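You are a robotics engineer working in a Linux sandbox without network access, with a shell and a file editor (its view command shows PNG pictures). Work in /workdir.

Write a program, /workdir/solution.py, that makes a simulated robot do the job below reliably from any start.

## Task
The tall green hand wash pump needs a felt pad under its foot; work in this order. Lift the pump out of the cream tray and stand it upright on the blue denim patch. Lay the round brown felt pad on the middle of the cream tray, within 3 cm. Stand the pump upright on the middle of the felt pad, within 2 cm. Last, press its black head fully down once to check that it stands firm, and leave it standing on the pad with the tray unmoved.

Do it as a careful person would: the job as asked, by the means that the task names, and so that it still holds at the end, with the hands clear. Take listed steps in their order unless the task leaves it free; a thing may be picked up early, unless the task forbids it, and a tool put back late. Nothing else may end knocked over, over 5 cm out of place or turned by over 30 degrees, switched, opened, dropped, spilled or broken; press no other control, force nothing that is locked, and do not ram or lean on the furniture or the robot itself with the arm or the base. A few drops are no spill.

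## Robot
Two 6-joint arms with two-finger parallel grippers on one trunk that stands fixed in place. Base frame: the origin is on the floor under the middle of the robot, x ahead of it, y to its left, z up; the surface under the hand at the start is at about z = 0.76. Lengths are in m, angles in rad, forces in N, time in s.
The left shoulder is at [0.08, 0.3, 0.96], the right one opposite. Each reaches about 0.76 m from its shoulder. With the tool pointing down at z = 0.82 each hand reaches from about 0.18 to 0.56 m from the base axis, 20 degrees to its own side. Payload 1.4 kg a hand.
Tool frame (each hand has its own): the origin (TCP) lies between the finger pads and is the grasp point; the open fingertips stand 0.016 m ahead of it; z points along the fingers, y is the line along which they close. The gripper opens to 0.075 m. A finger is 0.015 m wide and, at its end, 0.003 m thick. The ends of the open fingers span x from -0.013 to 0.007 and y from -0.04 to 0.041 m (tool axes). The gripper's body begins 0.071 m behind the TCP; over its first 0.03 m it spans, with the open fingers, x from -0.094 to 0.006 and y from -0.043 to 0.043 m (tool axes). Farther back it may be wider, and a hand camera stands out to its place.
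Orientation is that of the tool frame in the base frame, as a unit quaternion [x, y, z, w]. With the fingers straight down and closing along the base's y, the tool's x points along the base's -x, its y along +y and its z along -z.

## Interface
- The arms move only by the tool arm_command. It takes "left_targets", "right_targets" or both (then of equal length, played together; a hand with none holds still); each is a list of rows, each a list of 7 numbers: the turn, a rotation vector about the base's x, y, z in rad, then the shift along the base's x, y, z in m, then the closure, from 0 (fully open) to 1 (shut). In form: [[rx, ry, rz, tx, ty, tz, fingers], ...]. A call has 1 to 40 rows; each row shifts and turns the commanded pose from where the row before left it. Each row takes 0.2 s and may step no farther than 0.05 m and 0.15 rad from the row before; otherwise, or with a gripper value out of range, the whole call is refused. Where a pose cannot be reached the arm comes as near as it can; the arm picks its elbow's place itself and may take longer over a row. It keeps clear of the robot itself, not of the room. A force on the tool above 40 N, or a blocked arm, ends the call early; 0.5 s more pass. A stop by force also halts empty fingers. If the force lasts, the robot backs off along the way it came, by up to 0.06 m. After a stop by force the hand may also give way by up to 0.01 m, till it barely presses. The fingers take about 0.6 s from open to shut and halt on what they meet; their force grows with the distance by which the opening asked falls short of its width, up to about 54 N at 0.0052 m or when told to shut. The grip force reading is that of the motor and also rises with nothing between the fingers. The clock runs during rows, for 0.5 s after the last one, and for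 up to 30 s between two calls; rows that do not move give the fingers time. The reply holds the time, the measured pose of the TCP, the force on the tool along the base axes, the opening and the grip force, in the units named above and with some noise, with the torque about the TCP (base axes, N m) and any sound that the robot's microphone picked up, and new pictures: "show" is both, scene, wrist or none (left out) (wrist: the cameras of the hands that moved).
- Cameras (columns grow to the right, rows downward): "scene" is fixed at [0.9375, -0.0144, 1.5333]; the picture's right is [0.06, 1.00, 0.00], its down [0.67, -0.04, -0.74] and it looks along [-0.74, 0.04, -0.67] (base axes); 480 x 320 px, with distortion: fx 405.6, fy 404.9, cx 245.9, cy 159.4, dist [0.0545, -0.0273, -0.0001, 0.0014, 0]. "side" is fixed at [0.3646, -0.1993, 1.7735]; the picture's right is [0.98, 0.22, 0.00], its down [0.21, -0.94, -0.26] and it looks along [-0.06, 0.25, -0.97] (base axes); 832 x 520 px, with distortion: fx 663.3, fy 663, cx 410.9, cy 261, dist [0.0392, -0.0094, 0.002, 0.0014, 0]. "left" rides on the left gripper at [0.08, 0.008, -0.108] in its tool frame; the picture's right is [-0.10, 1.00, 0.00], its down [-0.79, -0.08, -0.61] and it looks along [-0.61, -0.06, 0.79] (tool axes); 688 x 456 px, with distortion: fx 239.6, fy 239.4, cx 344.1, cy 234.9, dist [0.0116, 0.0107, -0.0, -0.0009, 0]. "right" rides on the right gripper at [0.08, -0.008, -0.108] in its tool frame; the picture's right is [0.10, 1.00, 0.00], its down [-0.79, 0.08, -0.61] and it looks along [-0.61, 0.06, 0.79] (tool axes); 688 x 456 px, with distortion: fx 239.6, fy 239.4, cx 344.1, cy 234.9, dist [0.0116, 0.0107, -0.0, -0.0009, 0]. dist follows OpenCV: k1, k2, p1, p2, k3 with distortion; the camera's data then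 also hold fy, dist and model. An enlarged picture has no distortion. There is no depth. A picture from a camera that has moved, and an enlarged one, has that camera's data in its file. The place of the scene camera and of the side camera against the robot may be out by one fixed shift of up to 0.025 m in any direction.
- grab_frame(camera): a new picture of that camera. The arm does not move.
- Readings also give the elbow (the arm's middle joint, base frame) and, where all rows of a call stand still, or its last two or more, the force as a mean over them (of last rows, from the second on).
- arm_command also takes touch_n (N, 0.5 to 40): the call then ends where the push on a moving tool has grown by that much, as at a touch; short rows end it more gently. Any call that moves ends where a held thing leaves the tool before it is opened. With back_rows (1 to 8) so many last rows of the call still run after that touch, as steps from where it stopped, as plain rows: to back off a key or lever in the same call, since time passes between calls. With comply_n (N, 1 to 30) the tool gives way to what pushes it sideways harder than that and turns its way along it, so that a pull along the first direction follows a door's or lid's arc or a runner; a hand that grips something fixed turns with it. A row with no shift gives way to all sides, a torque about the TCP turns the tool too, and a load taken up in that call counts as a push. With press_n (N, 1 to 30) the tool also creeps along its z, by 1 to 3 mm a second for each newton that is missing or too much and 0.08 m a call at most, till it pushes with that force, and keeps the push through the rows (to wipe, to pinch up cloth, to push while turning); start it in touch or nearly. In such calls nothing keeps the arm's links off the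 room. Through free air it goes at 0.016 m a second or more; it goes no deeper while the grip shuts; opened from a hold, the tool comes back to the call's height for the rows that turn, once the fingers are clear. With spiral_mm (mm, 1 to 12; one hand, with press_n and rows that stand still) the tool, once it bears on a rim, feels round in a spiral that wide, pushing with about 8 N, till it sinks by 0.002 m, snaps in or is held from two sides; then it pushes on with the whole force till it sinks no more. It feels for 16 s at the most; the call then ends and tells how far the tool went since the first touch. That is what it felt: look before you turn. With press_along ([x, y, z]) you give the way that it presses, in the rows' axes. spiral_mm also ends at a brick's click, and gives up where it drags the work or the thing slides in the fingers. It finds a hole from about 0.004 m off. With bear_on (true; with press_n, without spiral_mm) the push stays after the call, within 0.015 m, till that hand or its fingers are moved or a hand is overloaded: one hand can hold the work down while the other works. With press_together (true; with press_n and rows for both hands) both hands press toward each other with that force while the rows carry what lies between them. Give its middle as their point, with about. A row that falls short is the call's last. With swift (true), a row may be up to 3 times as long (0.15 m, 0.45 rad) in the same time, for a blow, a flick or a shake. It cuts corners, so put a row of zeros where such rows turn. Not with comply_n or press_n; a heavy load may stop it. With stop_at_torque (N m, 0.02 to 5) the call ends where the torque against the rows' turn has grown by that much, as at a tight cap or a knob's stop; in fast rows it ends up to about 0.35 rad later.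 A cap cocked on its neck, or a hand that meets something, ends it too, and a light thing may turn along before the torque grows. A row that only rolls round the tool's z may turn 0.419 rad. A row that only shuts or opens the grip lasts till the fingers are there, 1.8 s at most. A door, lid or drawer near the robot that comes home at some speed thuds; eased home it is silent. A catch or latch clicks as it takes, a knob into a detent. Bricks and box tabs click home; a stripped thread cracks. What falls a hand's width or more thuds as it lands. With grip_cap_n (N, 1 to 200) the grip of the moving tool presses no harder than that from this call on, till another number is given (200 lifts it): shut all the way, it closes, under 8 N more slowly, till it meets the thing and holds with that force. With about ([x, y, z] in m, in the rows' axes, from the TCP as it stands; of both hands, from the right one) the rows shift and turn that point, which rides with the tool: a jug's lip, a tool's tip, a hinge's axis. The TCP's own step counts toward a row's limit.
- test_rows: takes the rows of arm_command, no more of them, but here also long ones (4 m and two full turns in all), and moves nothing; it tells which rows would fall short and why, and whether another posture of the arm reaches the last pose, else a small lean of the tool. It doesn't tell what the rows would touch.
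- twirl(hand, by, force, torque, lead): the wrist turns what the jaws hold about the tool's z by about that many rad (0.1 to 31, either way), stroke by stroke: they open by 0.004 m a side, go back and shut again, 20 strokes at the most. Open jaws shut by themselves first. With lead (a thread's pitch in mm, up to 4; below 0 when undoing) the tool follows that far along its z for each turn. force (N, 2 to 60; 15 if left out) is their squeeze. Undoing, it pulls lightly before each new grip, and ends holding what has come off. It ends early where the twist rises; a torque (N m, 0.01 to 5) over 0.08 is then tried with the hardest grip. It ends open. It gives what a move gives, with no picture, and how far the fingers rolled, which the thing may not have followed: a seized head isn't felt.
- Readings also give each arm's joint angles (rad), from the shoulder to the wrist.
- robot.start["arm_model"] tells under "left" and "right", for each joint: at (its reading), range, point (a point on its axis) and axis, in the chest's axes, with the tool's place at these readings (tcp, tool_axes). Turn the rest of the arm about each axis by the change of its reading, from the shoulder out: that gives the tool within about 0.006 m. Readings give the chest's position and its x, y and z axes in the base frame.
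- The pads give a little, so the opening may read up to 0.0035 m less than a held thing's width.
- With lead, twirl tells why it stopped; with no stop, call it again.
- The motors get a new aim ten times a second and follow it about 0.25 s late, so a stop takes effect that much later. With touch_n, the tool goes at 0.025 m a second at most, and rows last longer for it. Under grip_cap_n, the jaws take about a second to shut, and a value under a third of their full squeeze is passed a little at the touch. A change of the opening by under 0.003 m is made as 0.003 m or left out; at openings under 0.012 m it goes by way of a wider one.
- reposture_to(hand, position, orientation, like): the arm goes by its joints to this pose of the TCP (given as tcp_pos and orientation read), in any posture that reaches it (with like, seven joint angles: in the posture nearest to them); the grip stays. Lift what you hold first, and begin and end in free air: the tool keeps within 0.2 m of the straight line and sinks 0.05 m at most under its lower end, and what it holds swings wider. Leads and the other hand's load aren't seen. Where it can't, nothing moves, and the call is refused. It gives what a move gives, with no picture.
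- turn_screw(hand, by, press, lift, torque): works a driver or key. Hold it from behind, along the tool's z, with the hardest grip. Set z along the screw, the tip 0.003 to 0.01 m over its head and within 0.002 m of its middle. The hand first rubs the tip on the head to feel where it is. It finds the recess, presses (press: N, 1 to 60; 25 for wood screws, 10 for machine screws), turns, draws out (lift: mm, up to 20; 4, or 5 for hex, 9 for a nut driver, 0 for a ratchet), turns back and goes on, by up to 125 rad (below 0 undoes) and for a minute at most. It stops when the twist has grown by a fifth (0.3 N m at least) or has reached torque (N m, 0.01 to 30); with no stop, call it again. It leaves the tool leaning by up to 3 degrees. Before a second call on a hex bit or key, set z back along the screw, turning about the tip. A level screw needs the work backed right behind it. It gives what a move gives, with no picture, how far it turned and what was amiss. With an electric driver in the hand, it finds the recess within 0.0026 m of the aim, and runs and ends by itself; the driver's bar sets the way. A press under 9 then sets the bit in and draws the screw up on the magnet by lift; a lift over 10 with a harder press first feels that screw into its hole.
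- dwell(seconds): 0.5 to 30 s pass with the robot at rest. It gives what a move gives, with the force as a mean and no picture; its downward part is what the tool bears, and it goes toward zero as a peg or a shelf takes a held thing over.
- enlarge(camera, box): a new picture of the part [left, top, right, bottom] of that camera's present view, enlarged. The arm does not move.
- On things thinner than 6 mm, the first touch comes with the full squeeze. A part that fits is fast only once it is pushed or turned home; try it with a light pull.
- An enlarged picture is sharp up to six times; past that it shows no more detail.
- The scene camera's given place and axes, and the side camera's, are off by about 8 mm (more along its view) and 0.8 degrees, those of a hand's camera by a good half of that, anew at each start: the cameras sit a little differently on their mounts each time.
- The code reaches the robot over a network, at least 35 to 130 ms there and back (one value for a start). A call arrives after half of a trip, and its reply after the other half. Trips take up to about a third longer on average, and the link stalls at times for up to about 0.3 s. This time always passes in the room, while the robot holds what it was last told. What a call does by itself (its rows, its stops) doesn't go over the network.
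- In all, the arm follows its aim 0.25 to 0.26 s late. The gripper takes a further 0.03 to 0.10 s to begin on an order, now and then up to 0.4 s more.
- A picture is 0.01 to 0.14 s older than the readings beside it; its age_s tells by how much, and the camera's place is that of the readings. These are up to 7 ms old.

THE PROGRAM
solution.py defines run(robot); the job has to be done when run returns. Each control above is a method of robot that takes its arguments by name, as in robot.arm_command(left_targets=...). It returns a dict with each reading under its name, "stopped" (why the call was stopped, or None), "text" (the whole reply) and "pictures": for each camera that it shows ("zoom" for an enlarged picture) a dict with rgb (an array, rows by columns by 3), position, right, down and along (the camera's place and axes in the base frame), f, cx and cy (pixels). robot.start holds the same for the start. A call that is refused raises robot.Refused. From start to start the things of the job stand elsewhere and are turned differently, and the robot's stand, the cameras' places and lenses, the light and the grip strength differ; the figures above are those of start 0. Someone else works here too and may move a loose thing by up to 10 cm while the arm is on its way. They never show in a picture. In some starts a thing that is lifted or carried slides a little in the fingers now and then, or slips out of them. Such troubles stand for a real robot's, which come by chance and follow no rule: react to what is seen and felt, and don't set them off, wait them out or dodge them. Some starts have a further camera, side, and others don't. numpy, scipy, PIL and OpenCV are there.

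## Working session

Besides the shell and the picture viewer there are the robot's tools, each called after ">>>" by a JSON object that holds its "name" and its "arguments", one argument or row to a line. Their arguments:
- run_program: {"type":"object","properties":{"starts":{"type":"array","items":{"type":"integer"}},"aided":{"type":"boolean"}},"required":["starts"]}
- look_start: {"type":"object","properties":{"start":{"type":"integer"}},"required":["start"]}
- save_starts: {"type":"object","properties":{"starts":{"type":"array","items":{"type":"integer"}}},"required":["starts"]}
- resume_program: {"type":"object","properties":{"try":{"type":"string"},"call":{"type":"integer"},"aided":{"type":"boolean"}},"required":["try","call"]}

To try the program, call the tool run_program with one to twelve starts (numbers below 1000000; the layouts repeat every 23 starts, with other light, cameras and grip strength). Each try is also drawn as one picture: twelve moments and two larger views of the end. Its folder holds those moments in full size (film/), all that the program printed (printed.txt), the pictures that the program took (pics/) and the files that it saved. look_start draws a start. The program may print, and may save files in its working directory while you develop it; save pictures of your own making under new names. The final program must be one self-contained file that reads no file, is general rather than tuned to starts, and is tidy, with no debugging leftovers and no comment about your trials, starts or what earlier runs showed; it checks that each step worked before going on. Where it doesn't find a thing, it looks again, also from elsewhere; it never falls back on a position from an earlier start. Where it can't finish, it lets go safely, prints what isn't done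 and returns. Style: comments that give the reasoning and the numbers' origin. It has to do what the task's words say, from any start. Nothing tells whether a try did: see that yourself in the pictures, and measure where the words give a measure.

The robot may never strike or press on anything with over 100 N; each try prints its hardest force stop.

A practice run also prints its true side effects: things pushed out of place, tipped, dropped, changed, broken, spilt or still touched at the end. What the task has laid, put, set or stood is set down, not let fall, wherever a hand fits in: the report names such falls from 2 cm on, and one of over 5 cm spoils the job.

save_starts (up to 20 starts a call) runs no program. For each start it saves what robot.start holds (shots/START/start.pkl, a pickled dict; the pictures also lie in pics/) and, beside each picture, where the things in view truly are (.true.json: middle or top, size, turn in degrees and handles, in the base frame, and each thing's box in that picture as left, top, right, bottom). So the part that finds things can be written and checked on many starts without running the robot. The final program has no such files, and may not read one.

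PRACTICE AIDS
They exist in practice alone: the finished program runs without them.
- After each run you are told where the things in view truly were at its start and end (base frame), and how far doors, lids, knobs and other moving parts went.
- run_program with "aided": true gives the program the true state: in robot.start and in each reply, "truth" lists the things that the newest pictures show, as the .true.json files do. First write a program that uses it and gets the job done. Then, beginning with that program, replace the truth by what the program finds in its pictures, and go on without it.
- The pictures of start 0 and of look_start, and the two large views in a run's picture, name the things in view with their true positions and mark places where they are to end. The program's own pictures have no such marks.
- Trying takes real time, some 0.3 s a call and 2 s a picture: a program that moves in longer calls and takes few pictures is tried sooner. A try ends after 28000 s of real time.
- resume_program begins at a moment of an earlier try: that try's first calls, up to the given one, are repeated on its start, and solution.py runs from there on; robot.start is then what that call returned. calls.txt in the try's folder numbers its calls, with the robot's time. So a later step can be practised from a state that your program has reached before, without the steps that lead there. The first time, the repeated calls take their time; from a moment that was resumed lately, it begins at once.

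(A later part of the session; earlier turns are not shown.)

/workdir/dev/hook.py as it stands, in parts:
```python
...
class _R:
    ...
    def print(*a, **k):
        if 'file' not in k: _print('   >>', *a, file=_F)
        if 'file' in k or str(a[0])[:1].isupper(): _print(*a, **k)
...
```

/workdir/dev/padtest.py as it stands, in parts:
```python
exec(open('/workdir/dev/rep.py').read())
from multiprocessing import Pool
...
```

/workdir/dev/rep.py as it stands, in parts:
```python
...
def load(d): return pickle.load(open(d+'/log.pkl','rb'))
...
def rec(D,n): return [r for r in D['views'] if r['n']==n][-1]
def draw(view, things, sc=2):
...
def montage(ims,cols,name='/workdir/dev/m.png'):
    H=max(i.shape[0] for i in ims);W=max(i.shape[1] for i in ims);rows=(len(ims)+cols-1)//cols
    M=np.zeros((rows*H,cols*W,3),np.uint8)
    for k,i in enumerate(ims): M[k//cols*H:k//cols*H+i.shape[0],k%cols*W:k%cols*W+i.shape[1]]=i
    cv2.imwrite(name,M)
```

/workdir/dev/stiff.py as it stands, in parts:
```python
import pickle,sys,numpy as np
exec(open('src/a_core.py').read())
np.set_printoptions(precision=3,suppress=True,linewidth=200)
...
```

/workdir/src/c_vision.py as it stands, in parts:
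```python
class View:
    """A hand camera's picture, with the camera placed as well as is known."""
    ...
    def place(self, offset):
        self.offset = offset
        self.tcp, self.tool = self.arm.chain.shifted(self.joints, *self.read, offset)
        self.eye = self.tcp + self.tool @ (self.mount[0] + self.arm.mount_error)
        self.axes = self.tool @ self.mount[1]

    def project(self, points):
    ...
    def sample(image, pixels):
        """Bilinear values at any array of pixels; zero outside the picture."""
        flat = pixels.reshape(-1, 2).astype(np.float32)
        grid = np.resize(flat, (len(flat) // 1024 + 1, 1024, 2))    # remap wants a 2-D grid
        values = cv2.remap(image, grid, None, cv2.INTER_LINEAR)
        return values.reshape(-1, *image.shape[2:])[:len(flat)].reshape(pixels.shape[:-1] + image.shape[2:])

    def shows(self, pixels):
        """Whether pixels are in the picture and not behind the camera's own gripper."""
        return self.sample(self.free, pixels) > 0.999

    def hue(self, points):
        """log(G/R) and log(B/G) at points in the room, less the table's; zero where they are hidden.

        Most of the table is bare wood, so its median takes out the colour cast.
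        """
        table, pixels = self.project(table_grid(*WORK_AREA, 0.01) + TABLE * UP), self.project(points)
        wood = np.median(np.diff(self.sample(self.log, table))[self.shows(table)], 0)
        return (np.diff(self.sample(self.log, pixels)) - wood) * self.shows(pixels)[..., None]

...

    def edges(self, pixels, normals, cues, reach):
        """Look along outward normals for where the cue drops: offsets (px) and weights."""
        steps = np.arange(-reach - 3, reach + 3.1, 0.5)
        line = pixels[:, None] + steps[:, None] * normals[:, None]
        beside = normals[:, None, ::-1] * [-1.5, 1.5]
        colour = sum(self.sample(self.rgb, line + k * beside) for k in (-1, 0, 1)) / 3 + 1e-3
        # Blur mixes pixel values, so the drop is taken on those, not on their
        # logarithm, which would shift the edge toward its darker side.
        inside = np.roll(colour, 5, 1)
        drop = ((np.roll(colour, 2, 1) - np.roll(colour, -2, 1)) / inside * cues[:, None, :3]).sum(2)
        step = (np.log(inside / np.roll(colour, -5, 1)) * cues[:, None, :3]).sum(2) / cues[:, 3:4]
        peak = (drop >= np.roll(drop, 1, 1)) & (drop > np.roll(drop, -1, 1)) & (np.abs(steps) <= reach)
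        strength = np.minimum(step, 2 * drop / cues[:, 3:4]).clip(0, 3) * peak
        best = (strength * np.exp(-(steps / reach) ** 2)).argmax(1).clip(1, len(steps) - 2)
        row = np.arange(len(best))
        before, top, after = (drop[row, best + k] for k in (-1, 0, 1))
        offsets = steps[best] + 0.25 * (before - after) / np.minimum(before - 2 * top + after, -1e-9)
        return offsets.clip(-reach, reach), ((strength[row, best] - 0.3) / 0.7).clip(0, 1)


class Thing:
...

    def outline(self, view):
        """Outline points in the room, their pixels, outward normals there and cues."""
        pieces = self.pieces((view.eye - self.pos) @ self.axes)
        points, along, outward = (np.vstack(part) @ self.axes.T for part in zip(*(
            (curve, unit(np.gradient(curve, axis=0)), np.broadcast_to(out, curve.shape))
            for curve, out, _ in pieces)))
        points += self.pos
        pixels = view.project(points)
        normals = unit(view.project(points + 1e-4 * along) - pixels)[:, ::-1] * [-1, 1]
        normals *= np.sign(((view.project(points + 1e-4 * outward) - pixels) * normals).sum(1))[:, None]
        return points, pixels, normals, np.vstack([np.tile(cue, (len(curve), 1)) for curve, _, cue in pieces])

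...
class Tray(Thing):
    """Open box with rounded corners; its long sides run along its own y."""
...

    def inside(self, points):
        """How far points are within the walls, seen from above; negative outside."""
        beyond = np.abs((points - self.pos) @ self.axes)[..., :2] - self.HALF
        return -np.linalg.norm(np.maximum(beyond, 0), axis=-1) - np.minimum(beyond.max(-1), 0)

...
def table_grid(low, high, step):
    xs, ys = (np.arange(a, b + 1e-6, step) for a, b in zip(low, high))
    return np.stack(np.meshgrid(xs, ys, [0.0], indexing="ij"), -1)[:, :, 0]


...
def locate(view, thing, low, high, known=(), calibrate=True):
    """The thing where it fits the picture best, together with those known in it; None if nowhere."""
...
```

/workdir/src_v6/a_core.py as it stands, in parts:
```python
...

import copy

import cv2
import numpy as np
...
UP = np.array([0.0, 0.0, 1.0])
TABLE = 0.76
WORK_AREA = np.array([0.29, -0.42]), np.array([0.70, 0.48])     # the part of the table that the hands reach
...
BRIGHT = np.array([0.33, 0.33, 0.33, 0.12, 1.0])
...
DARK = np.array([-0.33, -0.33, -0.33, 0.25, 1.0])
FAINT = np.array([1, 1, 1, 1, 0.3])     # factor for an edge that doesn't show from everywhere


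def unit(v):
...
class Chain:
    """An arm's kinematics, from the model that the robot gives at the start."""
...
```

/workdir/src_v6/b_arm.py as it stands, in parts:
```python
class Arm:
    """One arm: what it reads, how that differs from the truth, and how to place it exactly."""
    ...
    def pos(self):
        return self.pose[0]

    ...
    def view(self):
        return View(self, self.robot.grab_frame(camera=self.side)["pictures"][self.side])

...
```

```bash
cd /workdir && cp -r src src_v7 && python3 - <<'E'
import re
p='src/c_vision.py'; s=open(p).read()
old=s[s.index("    def hue(self, points):"):s.index("    def edges(self")]
new='''    @cached_property
    def hues(self):
        """log(G/R) and log(B/G) of each pixel, less the table's.

        Most of the table is bare wood, so its median takes out the colour cast.
        """
        hues, table = np.diff(self.log), self.project(table_grid(*WORK_AREA, 0.01) + TABLE * UP)
        return hues - np.median(self.sample(hues, table)[self.shows(table)], 0)

    @cached_property
    def near_blue(self):
        return cv2.dilate((self.hues[..., 1] > BLUE).astype(np.float32), np.ones((11, 11), np.uint8))

    def hue(self, points):
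        """The hues at points in the room; zero where they are hidden."""
        pixels = self.project(points)
        return self.sample(self.hues, pixels) * self.shows(pixels)[..., None]

    def denim_at(self, points):
        return self.hue(points)[..., 1] > BLUE

'''
s=s.replace(old,new)
s=s.replace('''    def inside(self, points):
        """How far points are within the walls''','''    def outline(self, view):
        # Denim is less yellow still, so beside that the tray is told by being brighter.
        points, pixels, normals, cues = super().outline(view)
        cues[view.sample(view.near_blue, pixels) > 0.5, :4] = BRIGHT[:4]
        return points, pixels, normals, cues

    def inside(self, points):
        """How far points are within the walls''')
open(p,'w').write(s)
p='src/a_core.py'; s=open(p).read()
s=s.replace("import copy\n","import copy\nfrom functools import cached_property\n")
s=s.replace("# factor for an edge that doesn't show from everywhere\n","# factor for an edge that doesn't show from everywhere\nBLUE = 0.3      # against wood, denim has at least 0.36 more log(B/G), and the cream tray at most 0.23\n")
open(p,'w').write(s)
E
cat > dev/traytest.py <<'E'
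"""replay every tray locate of aided runs; usage: traytest.py SRC prefixes..."""
import sys,pickle,glob,os
from multiprocessing import Pool
src=sys.argv[1]
for f in ('a_core','b_arm','c_vision'): exec(compile(open(f'/workdir/{src}/{f}.py').read(),f,'exec'),globals())
cv2.setNumThreads(1)
def mkview(D,rec):
    a=Arm.__new__(Arm);vars(a).update(copy.deepcopy(rec['arm']));a.chain=Chain(D['start'],a.side)
    pic=dict(rec['pic']);pic['rgb']=cv2.imdecode(pic['rgb'],1);return View(a,pic)
def one(d):
    try: D=pickle.load(open(d+'/log.pkl','rb'))
    except Exception: return []
    out=[]
    for r in D['views']:
        if 'guest tray' not in r['truth']: continue
        for c in r['calls']:
            if c[0]=='locate' and c[1]=='Tray':
                v=mkview(D,r); v.place(c[4]); t=Tray([0,0,0]); vars(t).update(c[2])
                ok=locate(v,t,*c[3])
                out.append((os.path.basename(d),r['n'],r['side'],ok,(t.pos[:2]-r['truth']['guest tray']['centre'][:2])*1000,t.support,t.points,v.tcp[2]))
    return out
if __name__=='__main__':
    ds=sorted(sum((glob.glob(f'/workdir/runs/{a}*') for a in sys.argv[2:]),[]))
    with Pool(os.cpu_count()) as p: R=sum(p.map(one,ds,1),[])
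    pickle.dump(R,open(f'/tmp/tray_{src}.pkl','wb')); print(len(R),'found',sum(r[3] for r in R))
E
nproc; export OMP_NUM_THREADS=1 OPENBLAS_NUM_THREADS=1; time python3 dev/traytest.py src_v7 037 036 035 034 032 031 030 02; time python3 dev/traytest.py src 037 036 035 034 032 031 030 02
cat > dev/traycmp.py <<'E'
import pickle,sys,numpy as np
np.set_printoptions(precision=1,suppress=True)
A,B=[pickle.load(open(f'/tmp/tray_{s}.pkl','rb')) for s in sys.argv[1:3]]
for a,b in zip(A,B):
    if a[3]!=b[3] or (a[3] and np.linalg.norm(a[4]-b[4])>1.5) or not b[3] or np.linalg.norm(b[4])>22:
        print(a[0],a[1],a[2],'z%.2f'%a[7],'|',*(('%s %.2f/%d'%(x[4],x[5],x[6]) if x[3] else 'none')+' |' for x in (a,b)))
for X in (A,B): print('support pct',np.percentile([x[5] for x in X if x[3]],[0,1,5,25,50]).round(2).tolist())
E
python3 dev/traycmp.py src_v7 src
```

```text
2
1244 found 1116
1244 found 1136
022_start2014 65 left z0.82 | [-12.6  -5.9] 0.78/52 | [-11.2  -0.7] 0.67/44 |
024_start11 128 left z0.82 | [-3.4 -5.5] 0.69/54 | [-4.6 -4.4] 0.81/64 |
024_start17 6 right z0.96 | [-28.2  10.5] 0.84/79 | [-28.5  10.4] 0.84/79 |
024_start21 7 right z0.95 | [-22.5  12.9] 0.84/80 | [-22.5  12.9] 0.84/80 |
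024_start3 65 left z0.83 | [ 9.7 39. ] 0.68/36 | [ 9.7 39. ] 0.68/36 |
024_start3 165 left z0.82 | none | [-3.8 -1.2] 0.72/42 |
025_start13 137 left z0.96 | [-21.2   3.2] 0.91/50 | [ -2.1 -11. ] 0.96/55 |
025_start13 191 left z0.95 | [-21.4   3.2] 0.92/47 | [ -1.6 -11.1] 1.00/52 |
025_start13 429 left z0.95 | [-21.3   4.2] 0.94/46 | [ -2.  -59.9] 0.77/55 |
025_start13 489 left z0.95 | [-21.4   3.8] 0.91/45 | [ -2.1 -61.5] 0.67/50 |
025_start13 545 left z0.95 | [-21.9   4.6] 0.90/44 | [-21.9   4.6] 0.90/44 |
025_start13 592 left z0.97 | none | none |
025_start13 640 left z0.96 | [-22.    4.7] 0.92/49 | [-2.4 -9.7] 1.00/55 |
025_start13 694 left z0.95 | [-22.2   4.8] 0.91/47 | [-22.2   4.8] 0.91/47 |
025_start17 6 right z0.96 | [-27.9  10.6] 0.85/81 | [-28.1  10.5] 0.84/79 |
025_start17 63 left z0.82 | [-3.2 -2.7] 0.76/54 | [ 1.6 -3.4] 0.74/53 |
025_start3 67 left z0.82 | none | [-9.6 -5.7] 0.68/47 |
025_start9 71 left z0.82 | [-7.6 -0.3] 0.66/47 | [-10.1 -21.2] 0.70/54 |
027_start13 121 left z0.82 | none | [-4.  -5.5] 0.85/60 |
027_start17 6 right z0.95 | [-59.6  17.8] 0.77/72 | [-59.9  17.5] 0.77/72 |
027_start17 112 left z0.82 | [4.  3.6] 0.91/65 | [ 3.3 -6.8] 0.74/55 |
027_start9 66 left z0.82 | [-7.6 -0.4] 0.70/49 | [ 7.2 34.6] 0.67/36 |
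027_start9 115 left z0.82 | [-11.6  -5.7] 0.70/52 | [-11.3  -7.8] 0.71/54 |
028_start14 93 left z0.97 | none | none |
028_start14 95 left z0.97 | none | [3.2 7.8] 0.89/92 |
028_start14 97 left z0.97 | none | none |
028_start14 116 left z0.97 | none | none |
028_start14 118 left z0.97 | none | none |
028_start14 120 left z0.97 | none | none |
028_start14 122 left z0.97 | none | none |
028_start14 124 left z0.97 | none | none |
028_start14 126 left z0.97 | none | none |
028_start14 128 left z0.97 | none | none |
028_start14 130 left z0.97 | none | none |
028_start14 132 left z0.97 | none | none |
028_start14 134 left z0.97 | none | none |
028_start14 138 left z0.97 | none | none |
028_start14 140 left z0.97 | none | none |
028_start14 142 left z0.97 | none | none |
028_start14 144 left z0.97 | none | none |
028_start14 146 left z0.97 | none | none |
028_start14 148 left z0.97 | none | none |
028_start14 150 left z0.97 | none | none |
028_start14 152 left z0.97 | none | none |
028_start14 154 left z0.97 | none | none |
028_start14 156 left z0.97 | none | none |
028_start14 160 left z0.97 | none | none |
028_start14 162 left z0.97 | none | none |
028_start14 164 left z0.97 | none | none |
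028_start14 166 left z0.97 | none | none |
028_start14 168 left z0.97 | none | none |
028_start14 170 left z0.97 | none | none |
028_start14 172 left z0.97 | none | none |
028_start14 174 left z0.97 | none | none |
028_start14 176 left z0.97 | none | none |
028_start14 178 left z0.97 | none | none |
028_start14 182 left z0.97 | none | none |
028_start14 184 left z0.97 | none | none |
028_start14 186 left z0.97 | none | none |
028_start14 188 left z0.97 | none | none |
028_start14 190 left z0.97 | none | none |
028_start14 192 left z0.97 | none | none |
028_start14 194 left z0.97 | none | none |
028_start14 196 left z0.97 | none | none |
028_start14 198 left z0.97 | none | none |
028_start14 200 left z0.97 | none | none |
028_start14 204 left z0.97 | none | none |
028_start14 206 left z0.97 | none | none |
028_start14 208 left z0.97 | none | none |
028_start14 210 left z0.97 | none | none |
028_start14 212 left z0.97 | none | none |
028_start14 214 left z0.97 | none | none |
028_start14 216 left z0.97 | none | none |
028_start14 218 left z0.97 | none | none |
028_start14 220 left z0.97 | none | none |
028_start14 222 left z0.97 | none | none |
028_start14 226 left z0.97 | none | none |
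028_start14 228 left z0.97 | none | none |
028_start14 230 left z0.97 | none | none |
028_start14 232 left z0.97 | none | none |
028_start14 234 left z0.97 | none | none |
028_start14 236 left z0.97 | none | none |
028_start14 238 left z0.97 | none | none |
028_start14 240 left z0.97 | none | none |
028_start14 242 left z0.97 | none | none |
028_start14 244 left z0.97 | none | none |
028_start14 248 left z0.97 | none | none |
028_start14 250 left z0.97 | none | none |
028_start14 252 left z0.97 | none | none |
028_start14 254 left z0.97 | none | none |
028_start14 256 left z0.97 | none | none |
028_start14 258 left z0.97 | none | none |
028_start14 260 left z0.97 | none | none |
028_start14 262 left z0.97 | none | none |
028_start14 264 left z0.97 | none | none |
028_start14 266 left z0.97 | none | none |
028_start14 270 left z0.97 | none | none |
028_start14 272 left z0.97 | none | none |
028_start14 274 left z0.97 | none | none |
028_start14 276 left z0.97 | none | none |
028_start14 278 left z0.97 | none | none |
028_start14 280 left z0.97 | none | none |
028_start14 282 left z0.97 | none | none |
028_start14 284 left z0.97 | none | none |
028_start14 286 left z0.97 | none | none |
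028_start14 288 left z0.97 | none | none |
028_start14 292 left z0.97 | none | none |
028_start14 294 left z0.97 | none | none |
028_start14 296 left z0.97 | none | none |
028_start14 298 left z0.97 | none | none |
028_start14 300 left z0.97 | none | none |
028_start14 302 left z0.97 | none | none |
028_start14 304 left z0.97 | none | none |
028_start14 306 left z0.97 | none | none |
028_start14 308 left z0.97 | none | none |
028_start14 310 left z0.97 | none | none |
028_start14 314 left z0.97 | none | none |
028_start14 316 left z0.97 | none | none |
028_start14 318 left z0.97 | none | none |
028_start14 320 left z0.97 | none | none |
028_start14 322 left z0.97 | none | none |
028_start14 324 left z0.97 | none | none |
028_start14 326 left z0.97 | none | none |
028_start14 328 left z0.97 | none | none |
028_start14 330 left z0.97 | none | none |
028_start14 332 left z0.97 | none | none |
028_start19 189 left z0.97 | [20.7 10.3] 0.88/91 | [20.7 10.3] 0.88/91 |
028_start19 196 left z0.98 | [26.  12.3] 0.88/91 | [26.  12.3] 0.88/91 |
028_start19 198 left z0.97 | [24.2 19.6] 0.88/91 | [24.2 19.6] 0.88/91 |
028_start19 207 left z0.98 | [25.3 11.4] 0.89/92 | [25.3 11.4] 0.89/92 |
028_start19 215 left z0.97 | [30.4 15.1] 0.88/91 | [30.4 15.1] 0.88/91 |
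028_start19 222 left z0.97 | [32.1 13.9] 0.86/89 | [32.1 13.9] 0.86/89 |
030_start14 123 left z0.82 | [1.8 2.2] 0.69/53 | [-4.7  3.8] 0.70/52 |
030_start20 117 left z0.97 | [18.5  7.1] 0.84/87 | [17.2  6.2] 0.84/86 |
030_start20 132 left z0.97 | [33.2  9.8] 0.86/78 | [33.2  9.8] 0.86/78 |
030_start20 153 left z0.97 | [22.9 10.1] 0.85/88 | [22.6 10.4] 0.83/86 |
030_start20 155 left z0.97 | [21.9 11.3] 0.80/82 | [20.5 12. ] 0.88/91 |
030_start20 159 left z0.97 | [24.5 12.8] 0.71/74 | [24.7 13.2] 0.82/85 |
030_start20 182 left z0.82 | none | [27.8  6.1] 0.72/61 |
031_start12 7 right z0.97 | none | none |
031_start20 99 left z0.97 | [20.6  8.2] 0.88/90 | [20.6  8.2] 0.88/90 |
031_start3 78 left z0.97 | [-8.5 20.4] 0.73/32 | [-7.6  1. ] 0.98/48 |
031_start3 90 left z0.97 | [-7.9 19.7] 0.73/33 | [-7.2 -0.7] 0.93/46 |
032_start1 95 left z0.82 | [ 2.5 45.5] 0.66/36 | [-3.2  9.8] 0.69/55 |
032_start20 94 left z0.97 | [33.   7.7] 0.90/82 | [33.   7.7] 0.90/82 |
032_start20 119 left z0.97 | [21.1  9.4] 0.84/87 | [21.1  9.4] 0.84/87 |
032_start9 104 left z0.81 | [-17.4  -6.6] 0.66/49 | [ 5.8 38.5] 0.68/36 |
034_start11 68 left z0.82 | [-2.7 -4.6] 0.85/66 | [-2.8 -7.5] 0.68/52 |
034_start20 77 left z0.82 | [26.9 10. ] 0.68/57 | [26.9 10. ] 0.68/57 |
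034_start3 61 left z0.83 | [10.6 37.1] 0.68/35 | [10.6 37.1] 0.68/35 |
036_start0 71 left z0.82 | [ 0.3 49.1] 0.69/35 | none |
036_start13 71 left z0.82 | [-42.6 -14.1] 0.65/31 | [-42.5 -14.7] 0.65/31 |
036_start2 2 left z0.98 | [20.5 18. ] 0.95/91 | [20.6 18. ] 0.95/91 |
036_start2 4 left z0.97 | [21.6 18. ] 0.92/88 | [21.6 18. ] 0.92/88 |
036_start2 45 left z0.97 | [25.2 15.1] 0.90/93 | [25.2 15.1] 0.90/93 |
036_start2 78 left z0.97 | [21.1 16.5] 0.90/93 | [21.1 16.5] 0.90/93 |
036_start2 93 left z0.97 | [20.9 16.5] 0.91/87 | [21.  16.5] 0.91/87 |
036_start2 162 left z0.98 | [21.1 17. ] 0.93/90 | [21.1 16.9] 0.93/90 |
036_start2 240 left z0.97 | [21.4 16.5] 0.93/89 | [21.3 16.4] 0.93/89 |
036_start6 68 left z0.82 | [ 1.2 -4.4] 0.74/55 | [ -9.4 -12.3] 0.69/51 |
037_start10 72 left z0.83 | [ 22.6 -17.7] 0.68/61 | [ 22.6 -17.7] 0.68/61 |
037_start12 64 left z0.82 | [ 4.6 -6. ] 0.72/56 | none |
037_start15 79 left z0.82 | none | [ 5.6 -2.2] 0.68/49 |
037_start17 6 right z0.96 | [-28.1  10. ] 0.87/82 | [-60.6  17.3] 0.78/72 |
037_start21 7 right z0.96 | [-24.   12.9] 0.82/78 | [-24.   12.9] 0.82/78 |
037_start4 69 left z0.82 | none | none |
037_start4 71 left z0.97 | none | [6.8 2.6] 0.83/86 |
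037_start4 73 left z0.97 | none | [7.2 2.4] 0.82/84 |
037_start4 74 left z0.97 | none | [7.2 2.4] 0.80/82 |
037_start4 76 left z0.97 | none | [12.1  5.8] 0.78/80 |
037_start4 78 left z0.98 | [17.4 17. ] 0.76/49 | [17.4 17. ] 0.76/49 |
037_start4 80 left z0.82 | none | none |
037_start4 82 left z0.97 | none | [8.2 3.8] 0.73/74 |
037_start4 84 left z0.97 | none | [7.3 1.7] 0.78/78 |
037_start4 86 left z0.97 | none | [7.9 3.3] 0.84/87 |
037_start4 88 left z0.97 | none | [13.6  6.1] 0.79/82 |
037_start4 90 left z0.97 | [18.1 17.9] 0.73/48 | [18.1 17.9] 0.73/48 |
037_start4 110 left z0.98 | none | [6.6 1.9] 0.82/84 |
037_start4 112 left z0.97 | none | [8.9 3.3] 0.80/83 |
037_start4 114 left z0.97 | none | [8.8 4.3] 0.82/85 |
037_start4 116 left z0.97 | none | [11.6  5.4] 0.78/81 |
037_start4 118 left z0.97 | [17.  17.8] 0.73/48 | [17.  17.8] 0.74/48 |
037_start4 154 left z0.97 | none | [5.3 7.2] 0.75/72 |
037_start4 156 left z0.97 | none | [7.4 5.2] 0.79/76 |
037_start4 158 left z0.97 | none | [8.4 5.7] 0.77/73 |
037_start4 160 left z0.97 | none | [8.5 4.7] 0.77/73 |
037_start4 162 left z0.97 | [20.4 16.5] 0.73/45 | [ 20.3 -12.9] 0.69/55 |
037_start4 283 left z0.97 | [ 11.1 -89. ] 0.67/54 | [5.3 5.7] 0.77/74 |
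support pct [0.65, 0.68, 0.79, 0.87, 0.89]
support pct [0.65, 0.68, 0.79, 0.87, 0.89]
real	3m56.156s
user	7m34.813s
sys	0m2.675s

real	3m49.406s
user	7m23.468s
sys	0m2.573s
```

```bash
cd /workdir && cat > dev/trayshow.py <<'E'
import sys
exec(open('/workdir/dev/rep.py').read())
ims=[]
for a in sys.argv[1:]:
    d,n=a.split(':');D=load('/workdir/runs/'+d);r=rec(D,int(n))
    c=[c for c in r['calls'] if c[:2]==('locate','Tray')][0]
    v=mkview(D,r); v.place(c[4]); t=Tray([0,0,0]); vars(t).update(c[2])
    ok=locate(v,t,*c[3]); print(a,ok,t.pos*1000,r['truth']['guest tray']['centre'],r['truth']['guest tray'].get('yaw'),np.degrees(v.offset),c[3])
    im=draw(v,[t],1); cv2.putText(im,a,(10,20),0,.6,(0,255,255),2); ims.append(im)
montage(ims,3 if len(ims)>4 else 2)
E
python3 dev/trayshow.py 025_start13:137 025_start13:429 028_start14:93 028_start14:116 037_start17:6 031_start12:7 037_start4:78 037_start4:162 032_start9:104
```

```text
025_start13:137 True [432.9 -11.  759.7] [0.435, 0.0, 0.777] 90.0 [ 0.   0.4 -0.   0.3 -0.5  0.4] [array([ 0.3, -0.4]), array([0.7, 0.5])]
025_start13:429 True [433.  -59.9 759.6] [0.435, 0.0, 0.777] 90.0 [ 0.   0.7 -0.2  0.  -0.4  0.6] [array([ 0.3, -0.4]), array([0.7, 0.5])]
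028_start14:93 False [486.9  57.6 760. ] [0.462, 0.062, 0.777] 75.0 [ 0.1 -0.3 -0.1  0.   2.6 -1. ] [array([ 0.4, -0.1]), array([0.6, 0.2])]
028_start14:116 False [465.6  70.3 760.1] [0.437, 0.086, 0.777] 57.0 [ 0.  -0.1 -0.3  0.3  2.5 -0.7] [array([ 0.3, -0. ]), array([0.6, 0.2])]
037_start17:6 True [374.4  67.3 759.9] [0.435, 0.05, 0.777] 90.0 [-0.1  1.8  1.8  3.4 -4.5  3. ] [array([ 0.3, -0.1]), array([0.6, 0.2])]
031_start12:7 False [494.5  58.6 759.8] [0.485, 0.05, 0.777] 90.0 [-0.  -0.2 -0.   0.9 -0.4  0.4] [array([ 0.4, -0.1]), array([0.6, 0.2])]
037_start4:78 True [464.4   7.  759.7] [0.447, -0.01, 0.777] 90.0 [ 0.  -1.   0.4 -0.9  1.  -0.9] [array([ 0.3, -0.4]), array([0.7, 0.5])]
037_start4:162 True [467.3 -22.9 759.4] [0.447, -0.01, 0.777] 90.0 [ 0.1 -1.2  0.2 -0.6  1.1 -0.9] [array([ 0.3, -0.4]), array([0.7, 0.5])]
032_start9:104 True [489.8  88.5 759.8] [0.484, 0.05, 0.777] 90.0 [ 0.  -0.8  0.8  1.5  0.2 -0.2] [array([ 0.4, -0.1]), array([0.6, 0.2])]
```

View /workdir/dev/m.png

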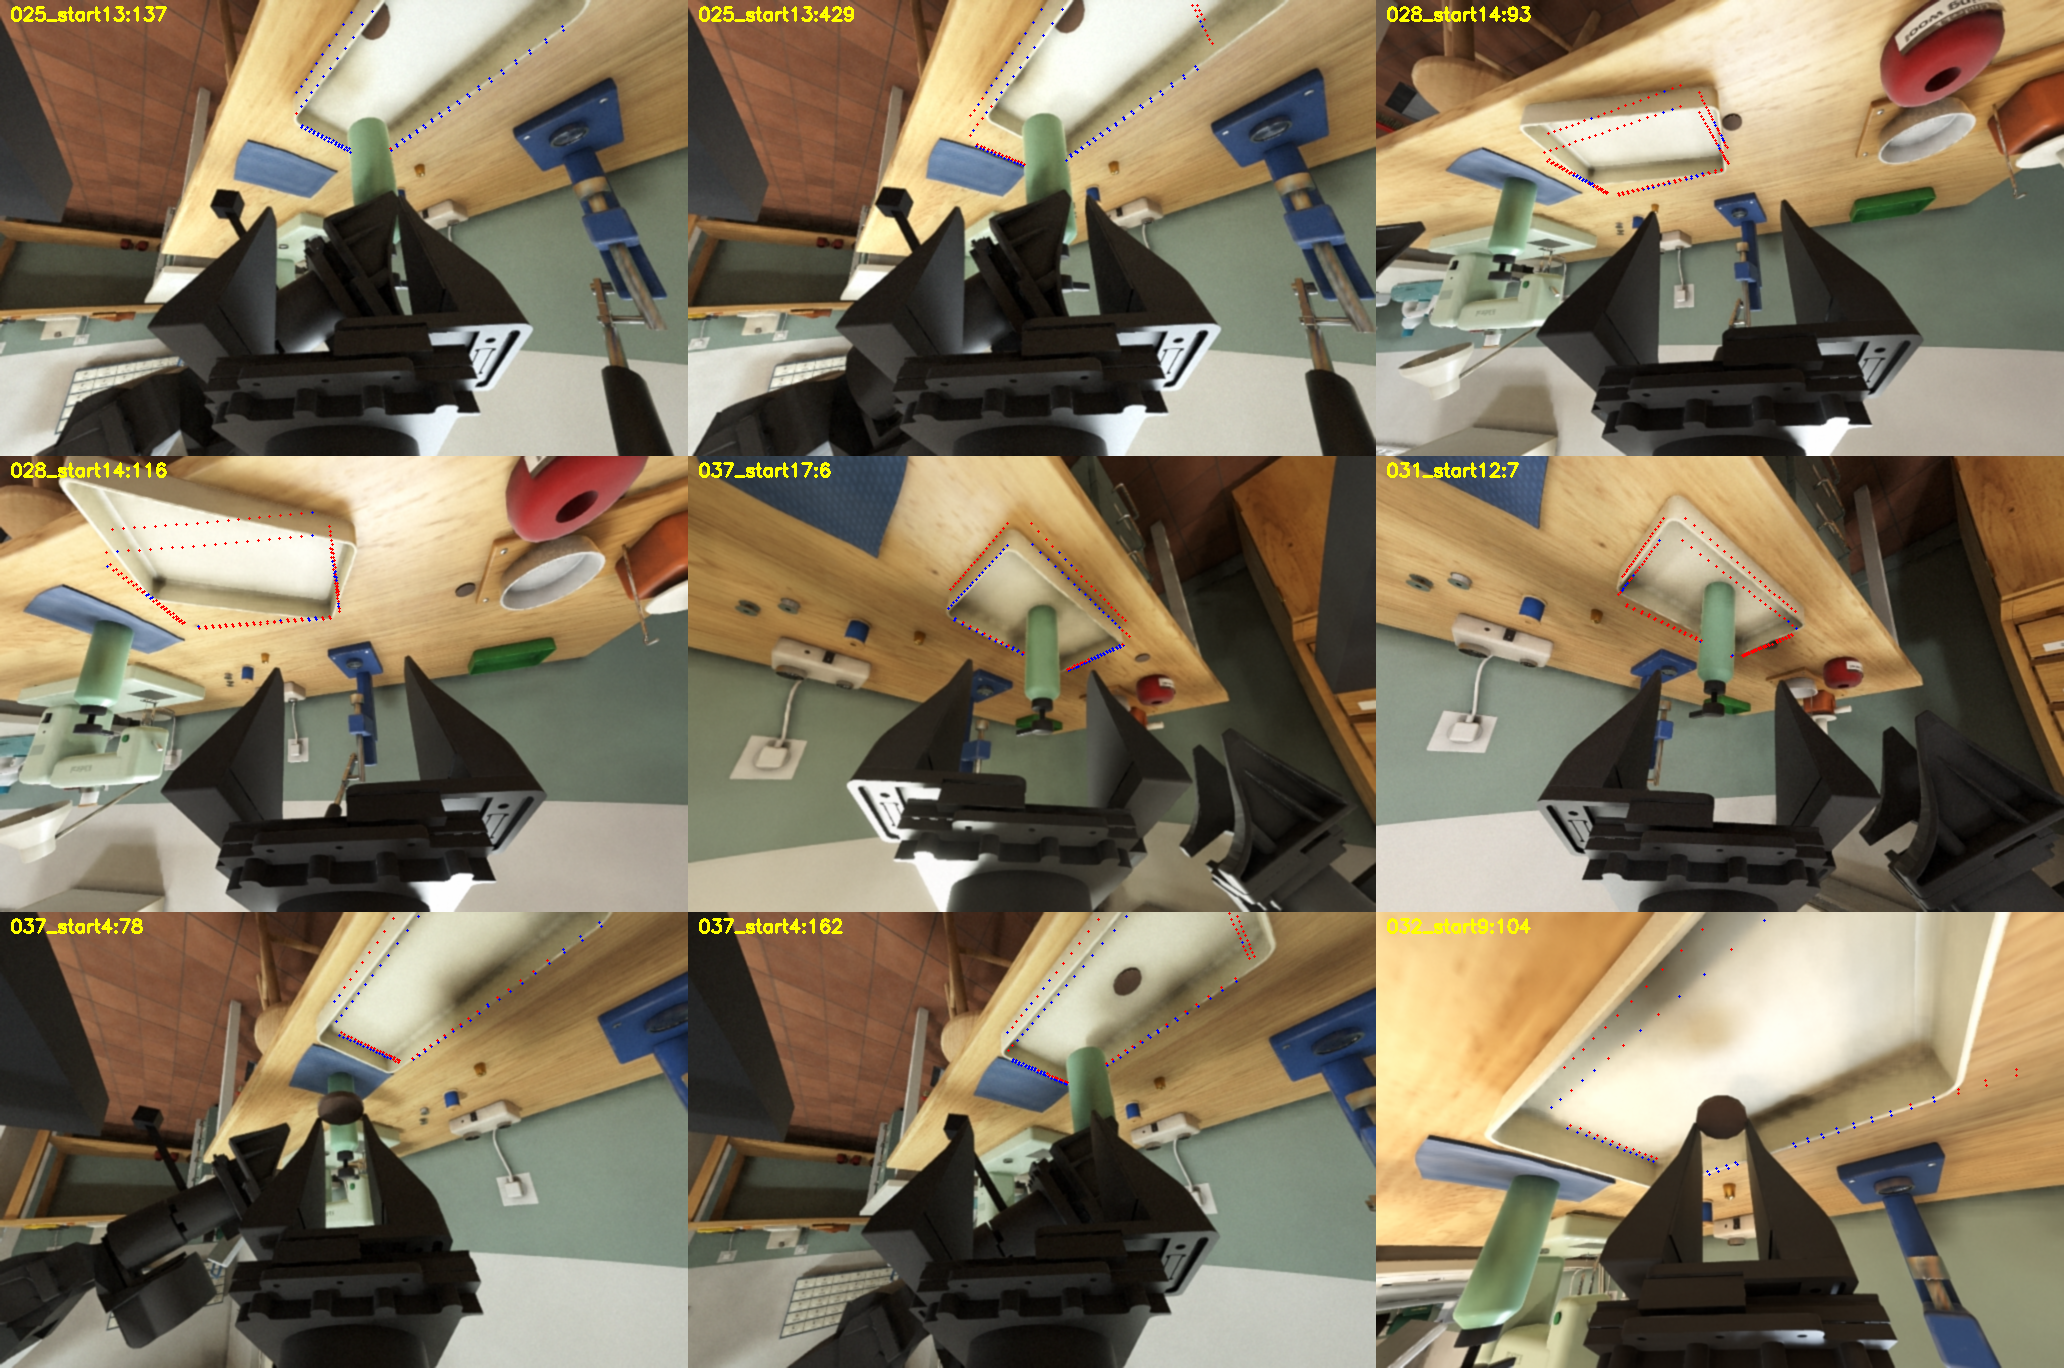

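```bash
cd /workdir && python3 - <<'E'
import pickle,numpy as np
B=pickle.load(open('/tmp/tray_src.pkl','rb'))
hi=[b for b in B if b[3] and b[7]>0.9]
print(np.percentile([b[6] for b in hi],[0,1,2,3,5,10,25,50]).round())
for b in hi:
    if b[6]<68: print(b[0],b[1],b[2],b[4].round(),round(b[5],2),round(b[6]))
E
```

```text
[43. 50. 54. 55. 60. 69. 82. 89.]
024_start3 149 left [ 15. -11.] 0.76 57
025_start13 91 left [ -2. -12.] 0.91 60
025_start13 137 left [ -2. -11.] 0.96 55
025_start13 189 left [-8. -3.] 0.88 68
025_start13 191 left [ -2. -11.] 1.0 53
025_start13 239 left [-8. -4.] 0.87 67
025_start13 241 left [-21.   3.] 0.89 45
025_start13 288 left [-21.   4.] 0.91 47
025_start13 334 left [-21.   4.] 0.87 43
025_start13 382 left [-21.   4.] 0.94 47
025_start13 429 left [ -2. -60.] 0.77 55
025_start13 487 left [-9. -4.] 0.89 67
025_start13 489 left [ -2. -62.] 0.67 51
025_start13 545 left [-22.   5.] 0.9 45
025_start13 640 left [ -2. -10.] 1.0 55
025_start13 694 left [-22.   5.] 0.91 48
027_start13 81 left [ -1. -10.] 1.0 67
027_start13 93 left [ -0. -12.] 0.98 66
027_start17 78 left [ 2. -2.] 0.98 52
027_start17 90 left [ 3. -2.] 0.98 50
027_start5 78 left [-11.  -7.] 0.98 63
027_start5 89 left [-11.  -6.] 0.97 61
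027_start9 79 left [-11.  -3.] 0.98 56
027_start9 90 left [-10.  -4.] 0.98 57
028_start1 125 left [-9. -2.] 0.99 55
028_start1 146 left [-8. -1.] 1.0 55
028_start1 156 left [-8. -2.] 0.97 54
028_start1 168 left [-9. -0.] 0.99 55
028_start1 178 left [-9. -2.] 0.99 55
028_start1 190 left [-10.  -1.] 1.0 55
028_start1 200 left [-9. -1.] 0.99 55
028_start1 212 left [-10.   0.] 1.0 55
028_start1 222 left [-9. -2.] 0.98 54
028_start1 234 left [-11.  -1.] 0.98 54
028_start1 244 left [-10.  -0.] 0.98 54
028_start1 256 left [-10.  -0.] 0.99 55
028_start1 266 left [-9. -1.] 1.0 55
028_start1 278 left [-10.  -0.] 0.98 54
028_start1 288 left [-10.   0.] 0.97 54
028_start1 300 left [-10.   1.] 0.98 54
028_start1 310 left [-9. -0.] 1.0 55
028_start1 322 left [-11.  -2.] 0.98 54
028_start1 332 left [-10.  -2.] 0.98 54
030_start20 119 left [20.  2.] 0.92 59
030_start20 130 left [20.  2.] 0.94 61
030_start20 161 left [17.  5.] 0.95 66
030_start20 163 left [4. 6.] 0.66 62
031_start1 76 left [-5. -0.] 0.95 61
031_start1 112 left [-7.  0.] 0.96 67
031_start3 78 left [-8.  1.] 0.98 49
031_start3 90 left [-7. -1.] 0.93 47
031_start7 79 left [-2. -3.] 0.98 60
031_start7 90 left [-2. -4.] 1.0 60
031_start7 99 left [-3. -2.] 1.0 60
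031_start7 110 left [-2. -3.] 1.0 59
031_start7 119 left [-2. -3.] 0.98 60
031_start7 130 left [-2. -3.] 1.0 60
031_start7 139 left [-3. -3.] 0.98 60
031_start7 150 left [-3. -3.] 1.0 60
031_start7 159 left [-4. -3.] 1.0 60
031_start7 170 left [-4. -4.] 0.98 59
031_start7 179 left [-3. -4.] 0.98 60
031_start7 190 left [-4. -4.] 1.0 59
031_start7 199 left [-3. -3.] 1.0 59
031_start7 210 left [-4. -4.] 1.0 60
031_start7 219 left [-4. -4.] 1.0 61
031_start7 230 left [-4. -4.] 0.98 60
031_start7 239 left [-5. -3.] 1.0 59
031_start7 250 left [-4. -4.] 1.0 61
031_start7 259 left [-4. -4.] 1.0 61
031_start7 270 left [-4. -5.] 1.0 59
031_start7 279 left [-5. -5.] 1.0 59
031_start7 290 left [-5. -5.] 0.98 60
031_start7 299 left [-6. -5.] 0.98 60
031_start7 310 left [-5. -5.] 0.98 60
031_start7 319 left [-6. -5.] 1.0 59
032_start1 111 left [-6. -1.] 0.95 61
032_start1 121 left [-7.  1.] 0.98 63
032_start1 133 left [-6.  1.] 0.95 61
032_start1 143 left [-7.  1.] 0.96 61
032_start1 155 left [-7.  0.] 0.98 63
032_start1 165 left [-8.  0.] 0.97 62
032_start1 177 left [-8. -0.] 0.95 61
032_start1 187 left [-8. -1.] 0.97 62
032_start1 199 left [-8. -2.] 0.96 63
032_start1 209 left [-8. -2.] 0.98 63
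032_start1 222 left [-9. -2.] 0.97 61
032_start1 232 left [-9. -2.] 0.96 62
032_start1 245 left [-10.  -2.] 0.95 61
032_start1 255 left [-10.  -3.] 0.97 62
032_start1 267 left [-10.  -3.] 0.98 63
032_start1 277 left [-10.  -4.] 0.96 62
032_start1 289 left [-11.  -4.] 0.95 61
032_start1 299 left [-12.  -5.] 0.96 63
032_start1 311 left [-12.  -5.] 0.98 63
032_start1 321 left [-11.  -6.] 0.96 62
032_start1 333 left [-12.  -5.] 0.96 62
032_start1 343 left [-12.  -6.] 0.96 62
032_start20 80 left [20.  2.] 0.94 60
032_start20 92 left [20.  1.] 0.93 60
037_start15 57 left [-4. -4.] 0.91 56
037_start4 78 left [17. 17.] 0.76 50
037_start4 90 left [18. 18.] 0.73 48
037_start4 118 left [17. 18.] 0.74 48
037_start4 162 left [ 20. -13.] 0.69 55
```

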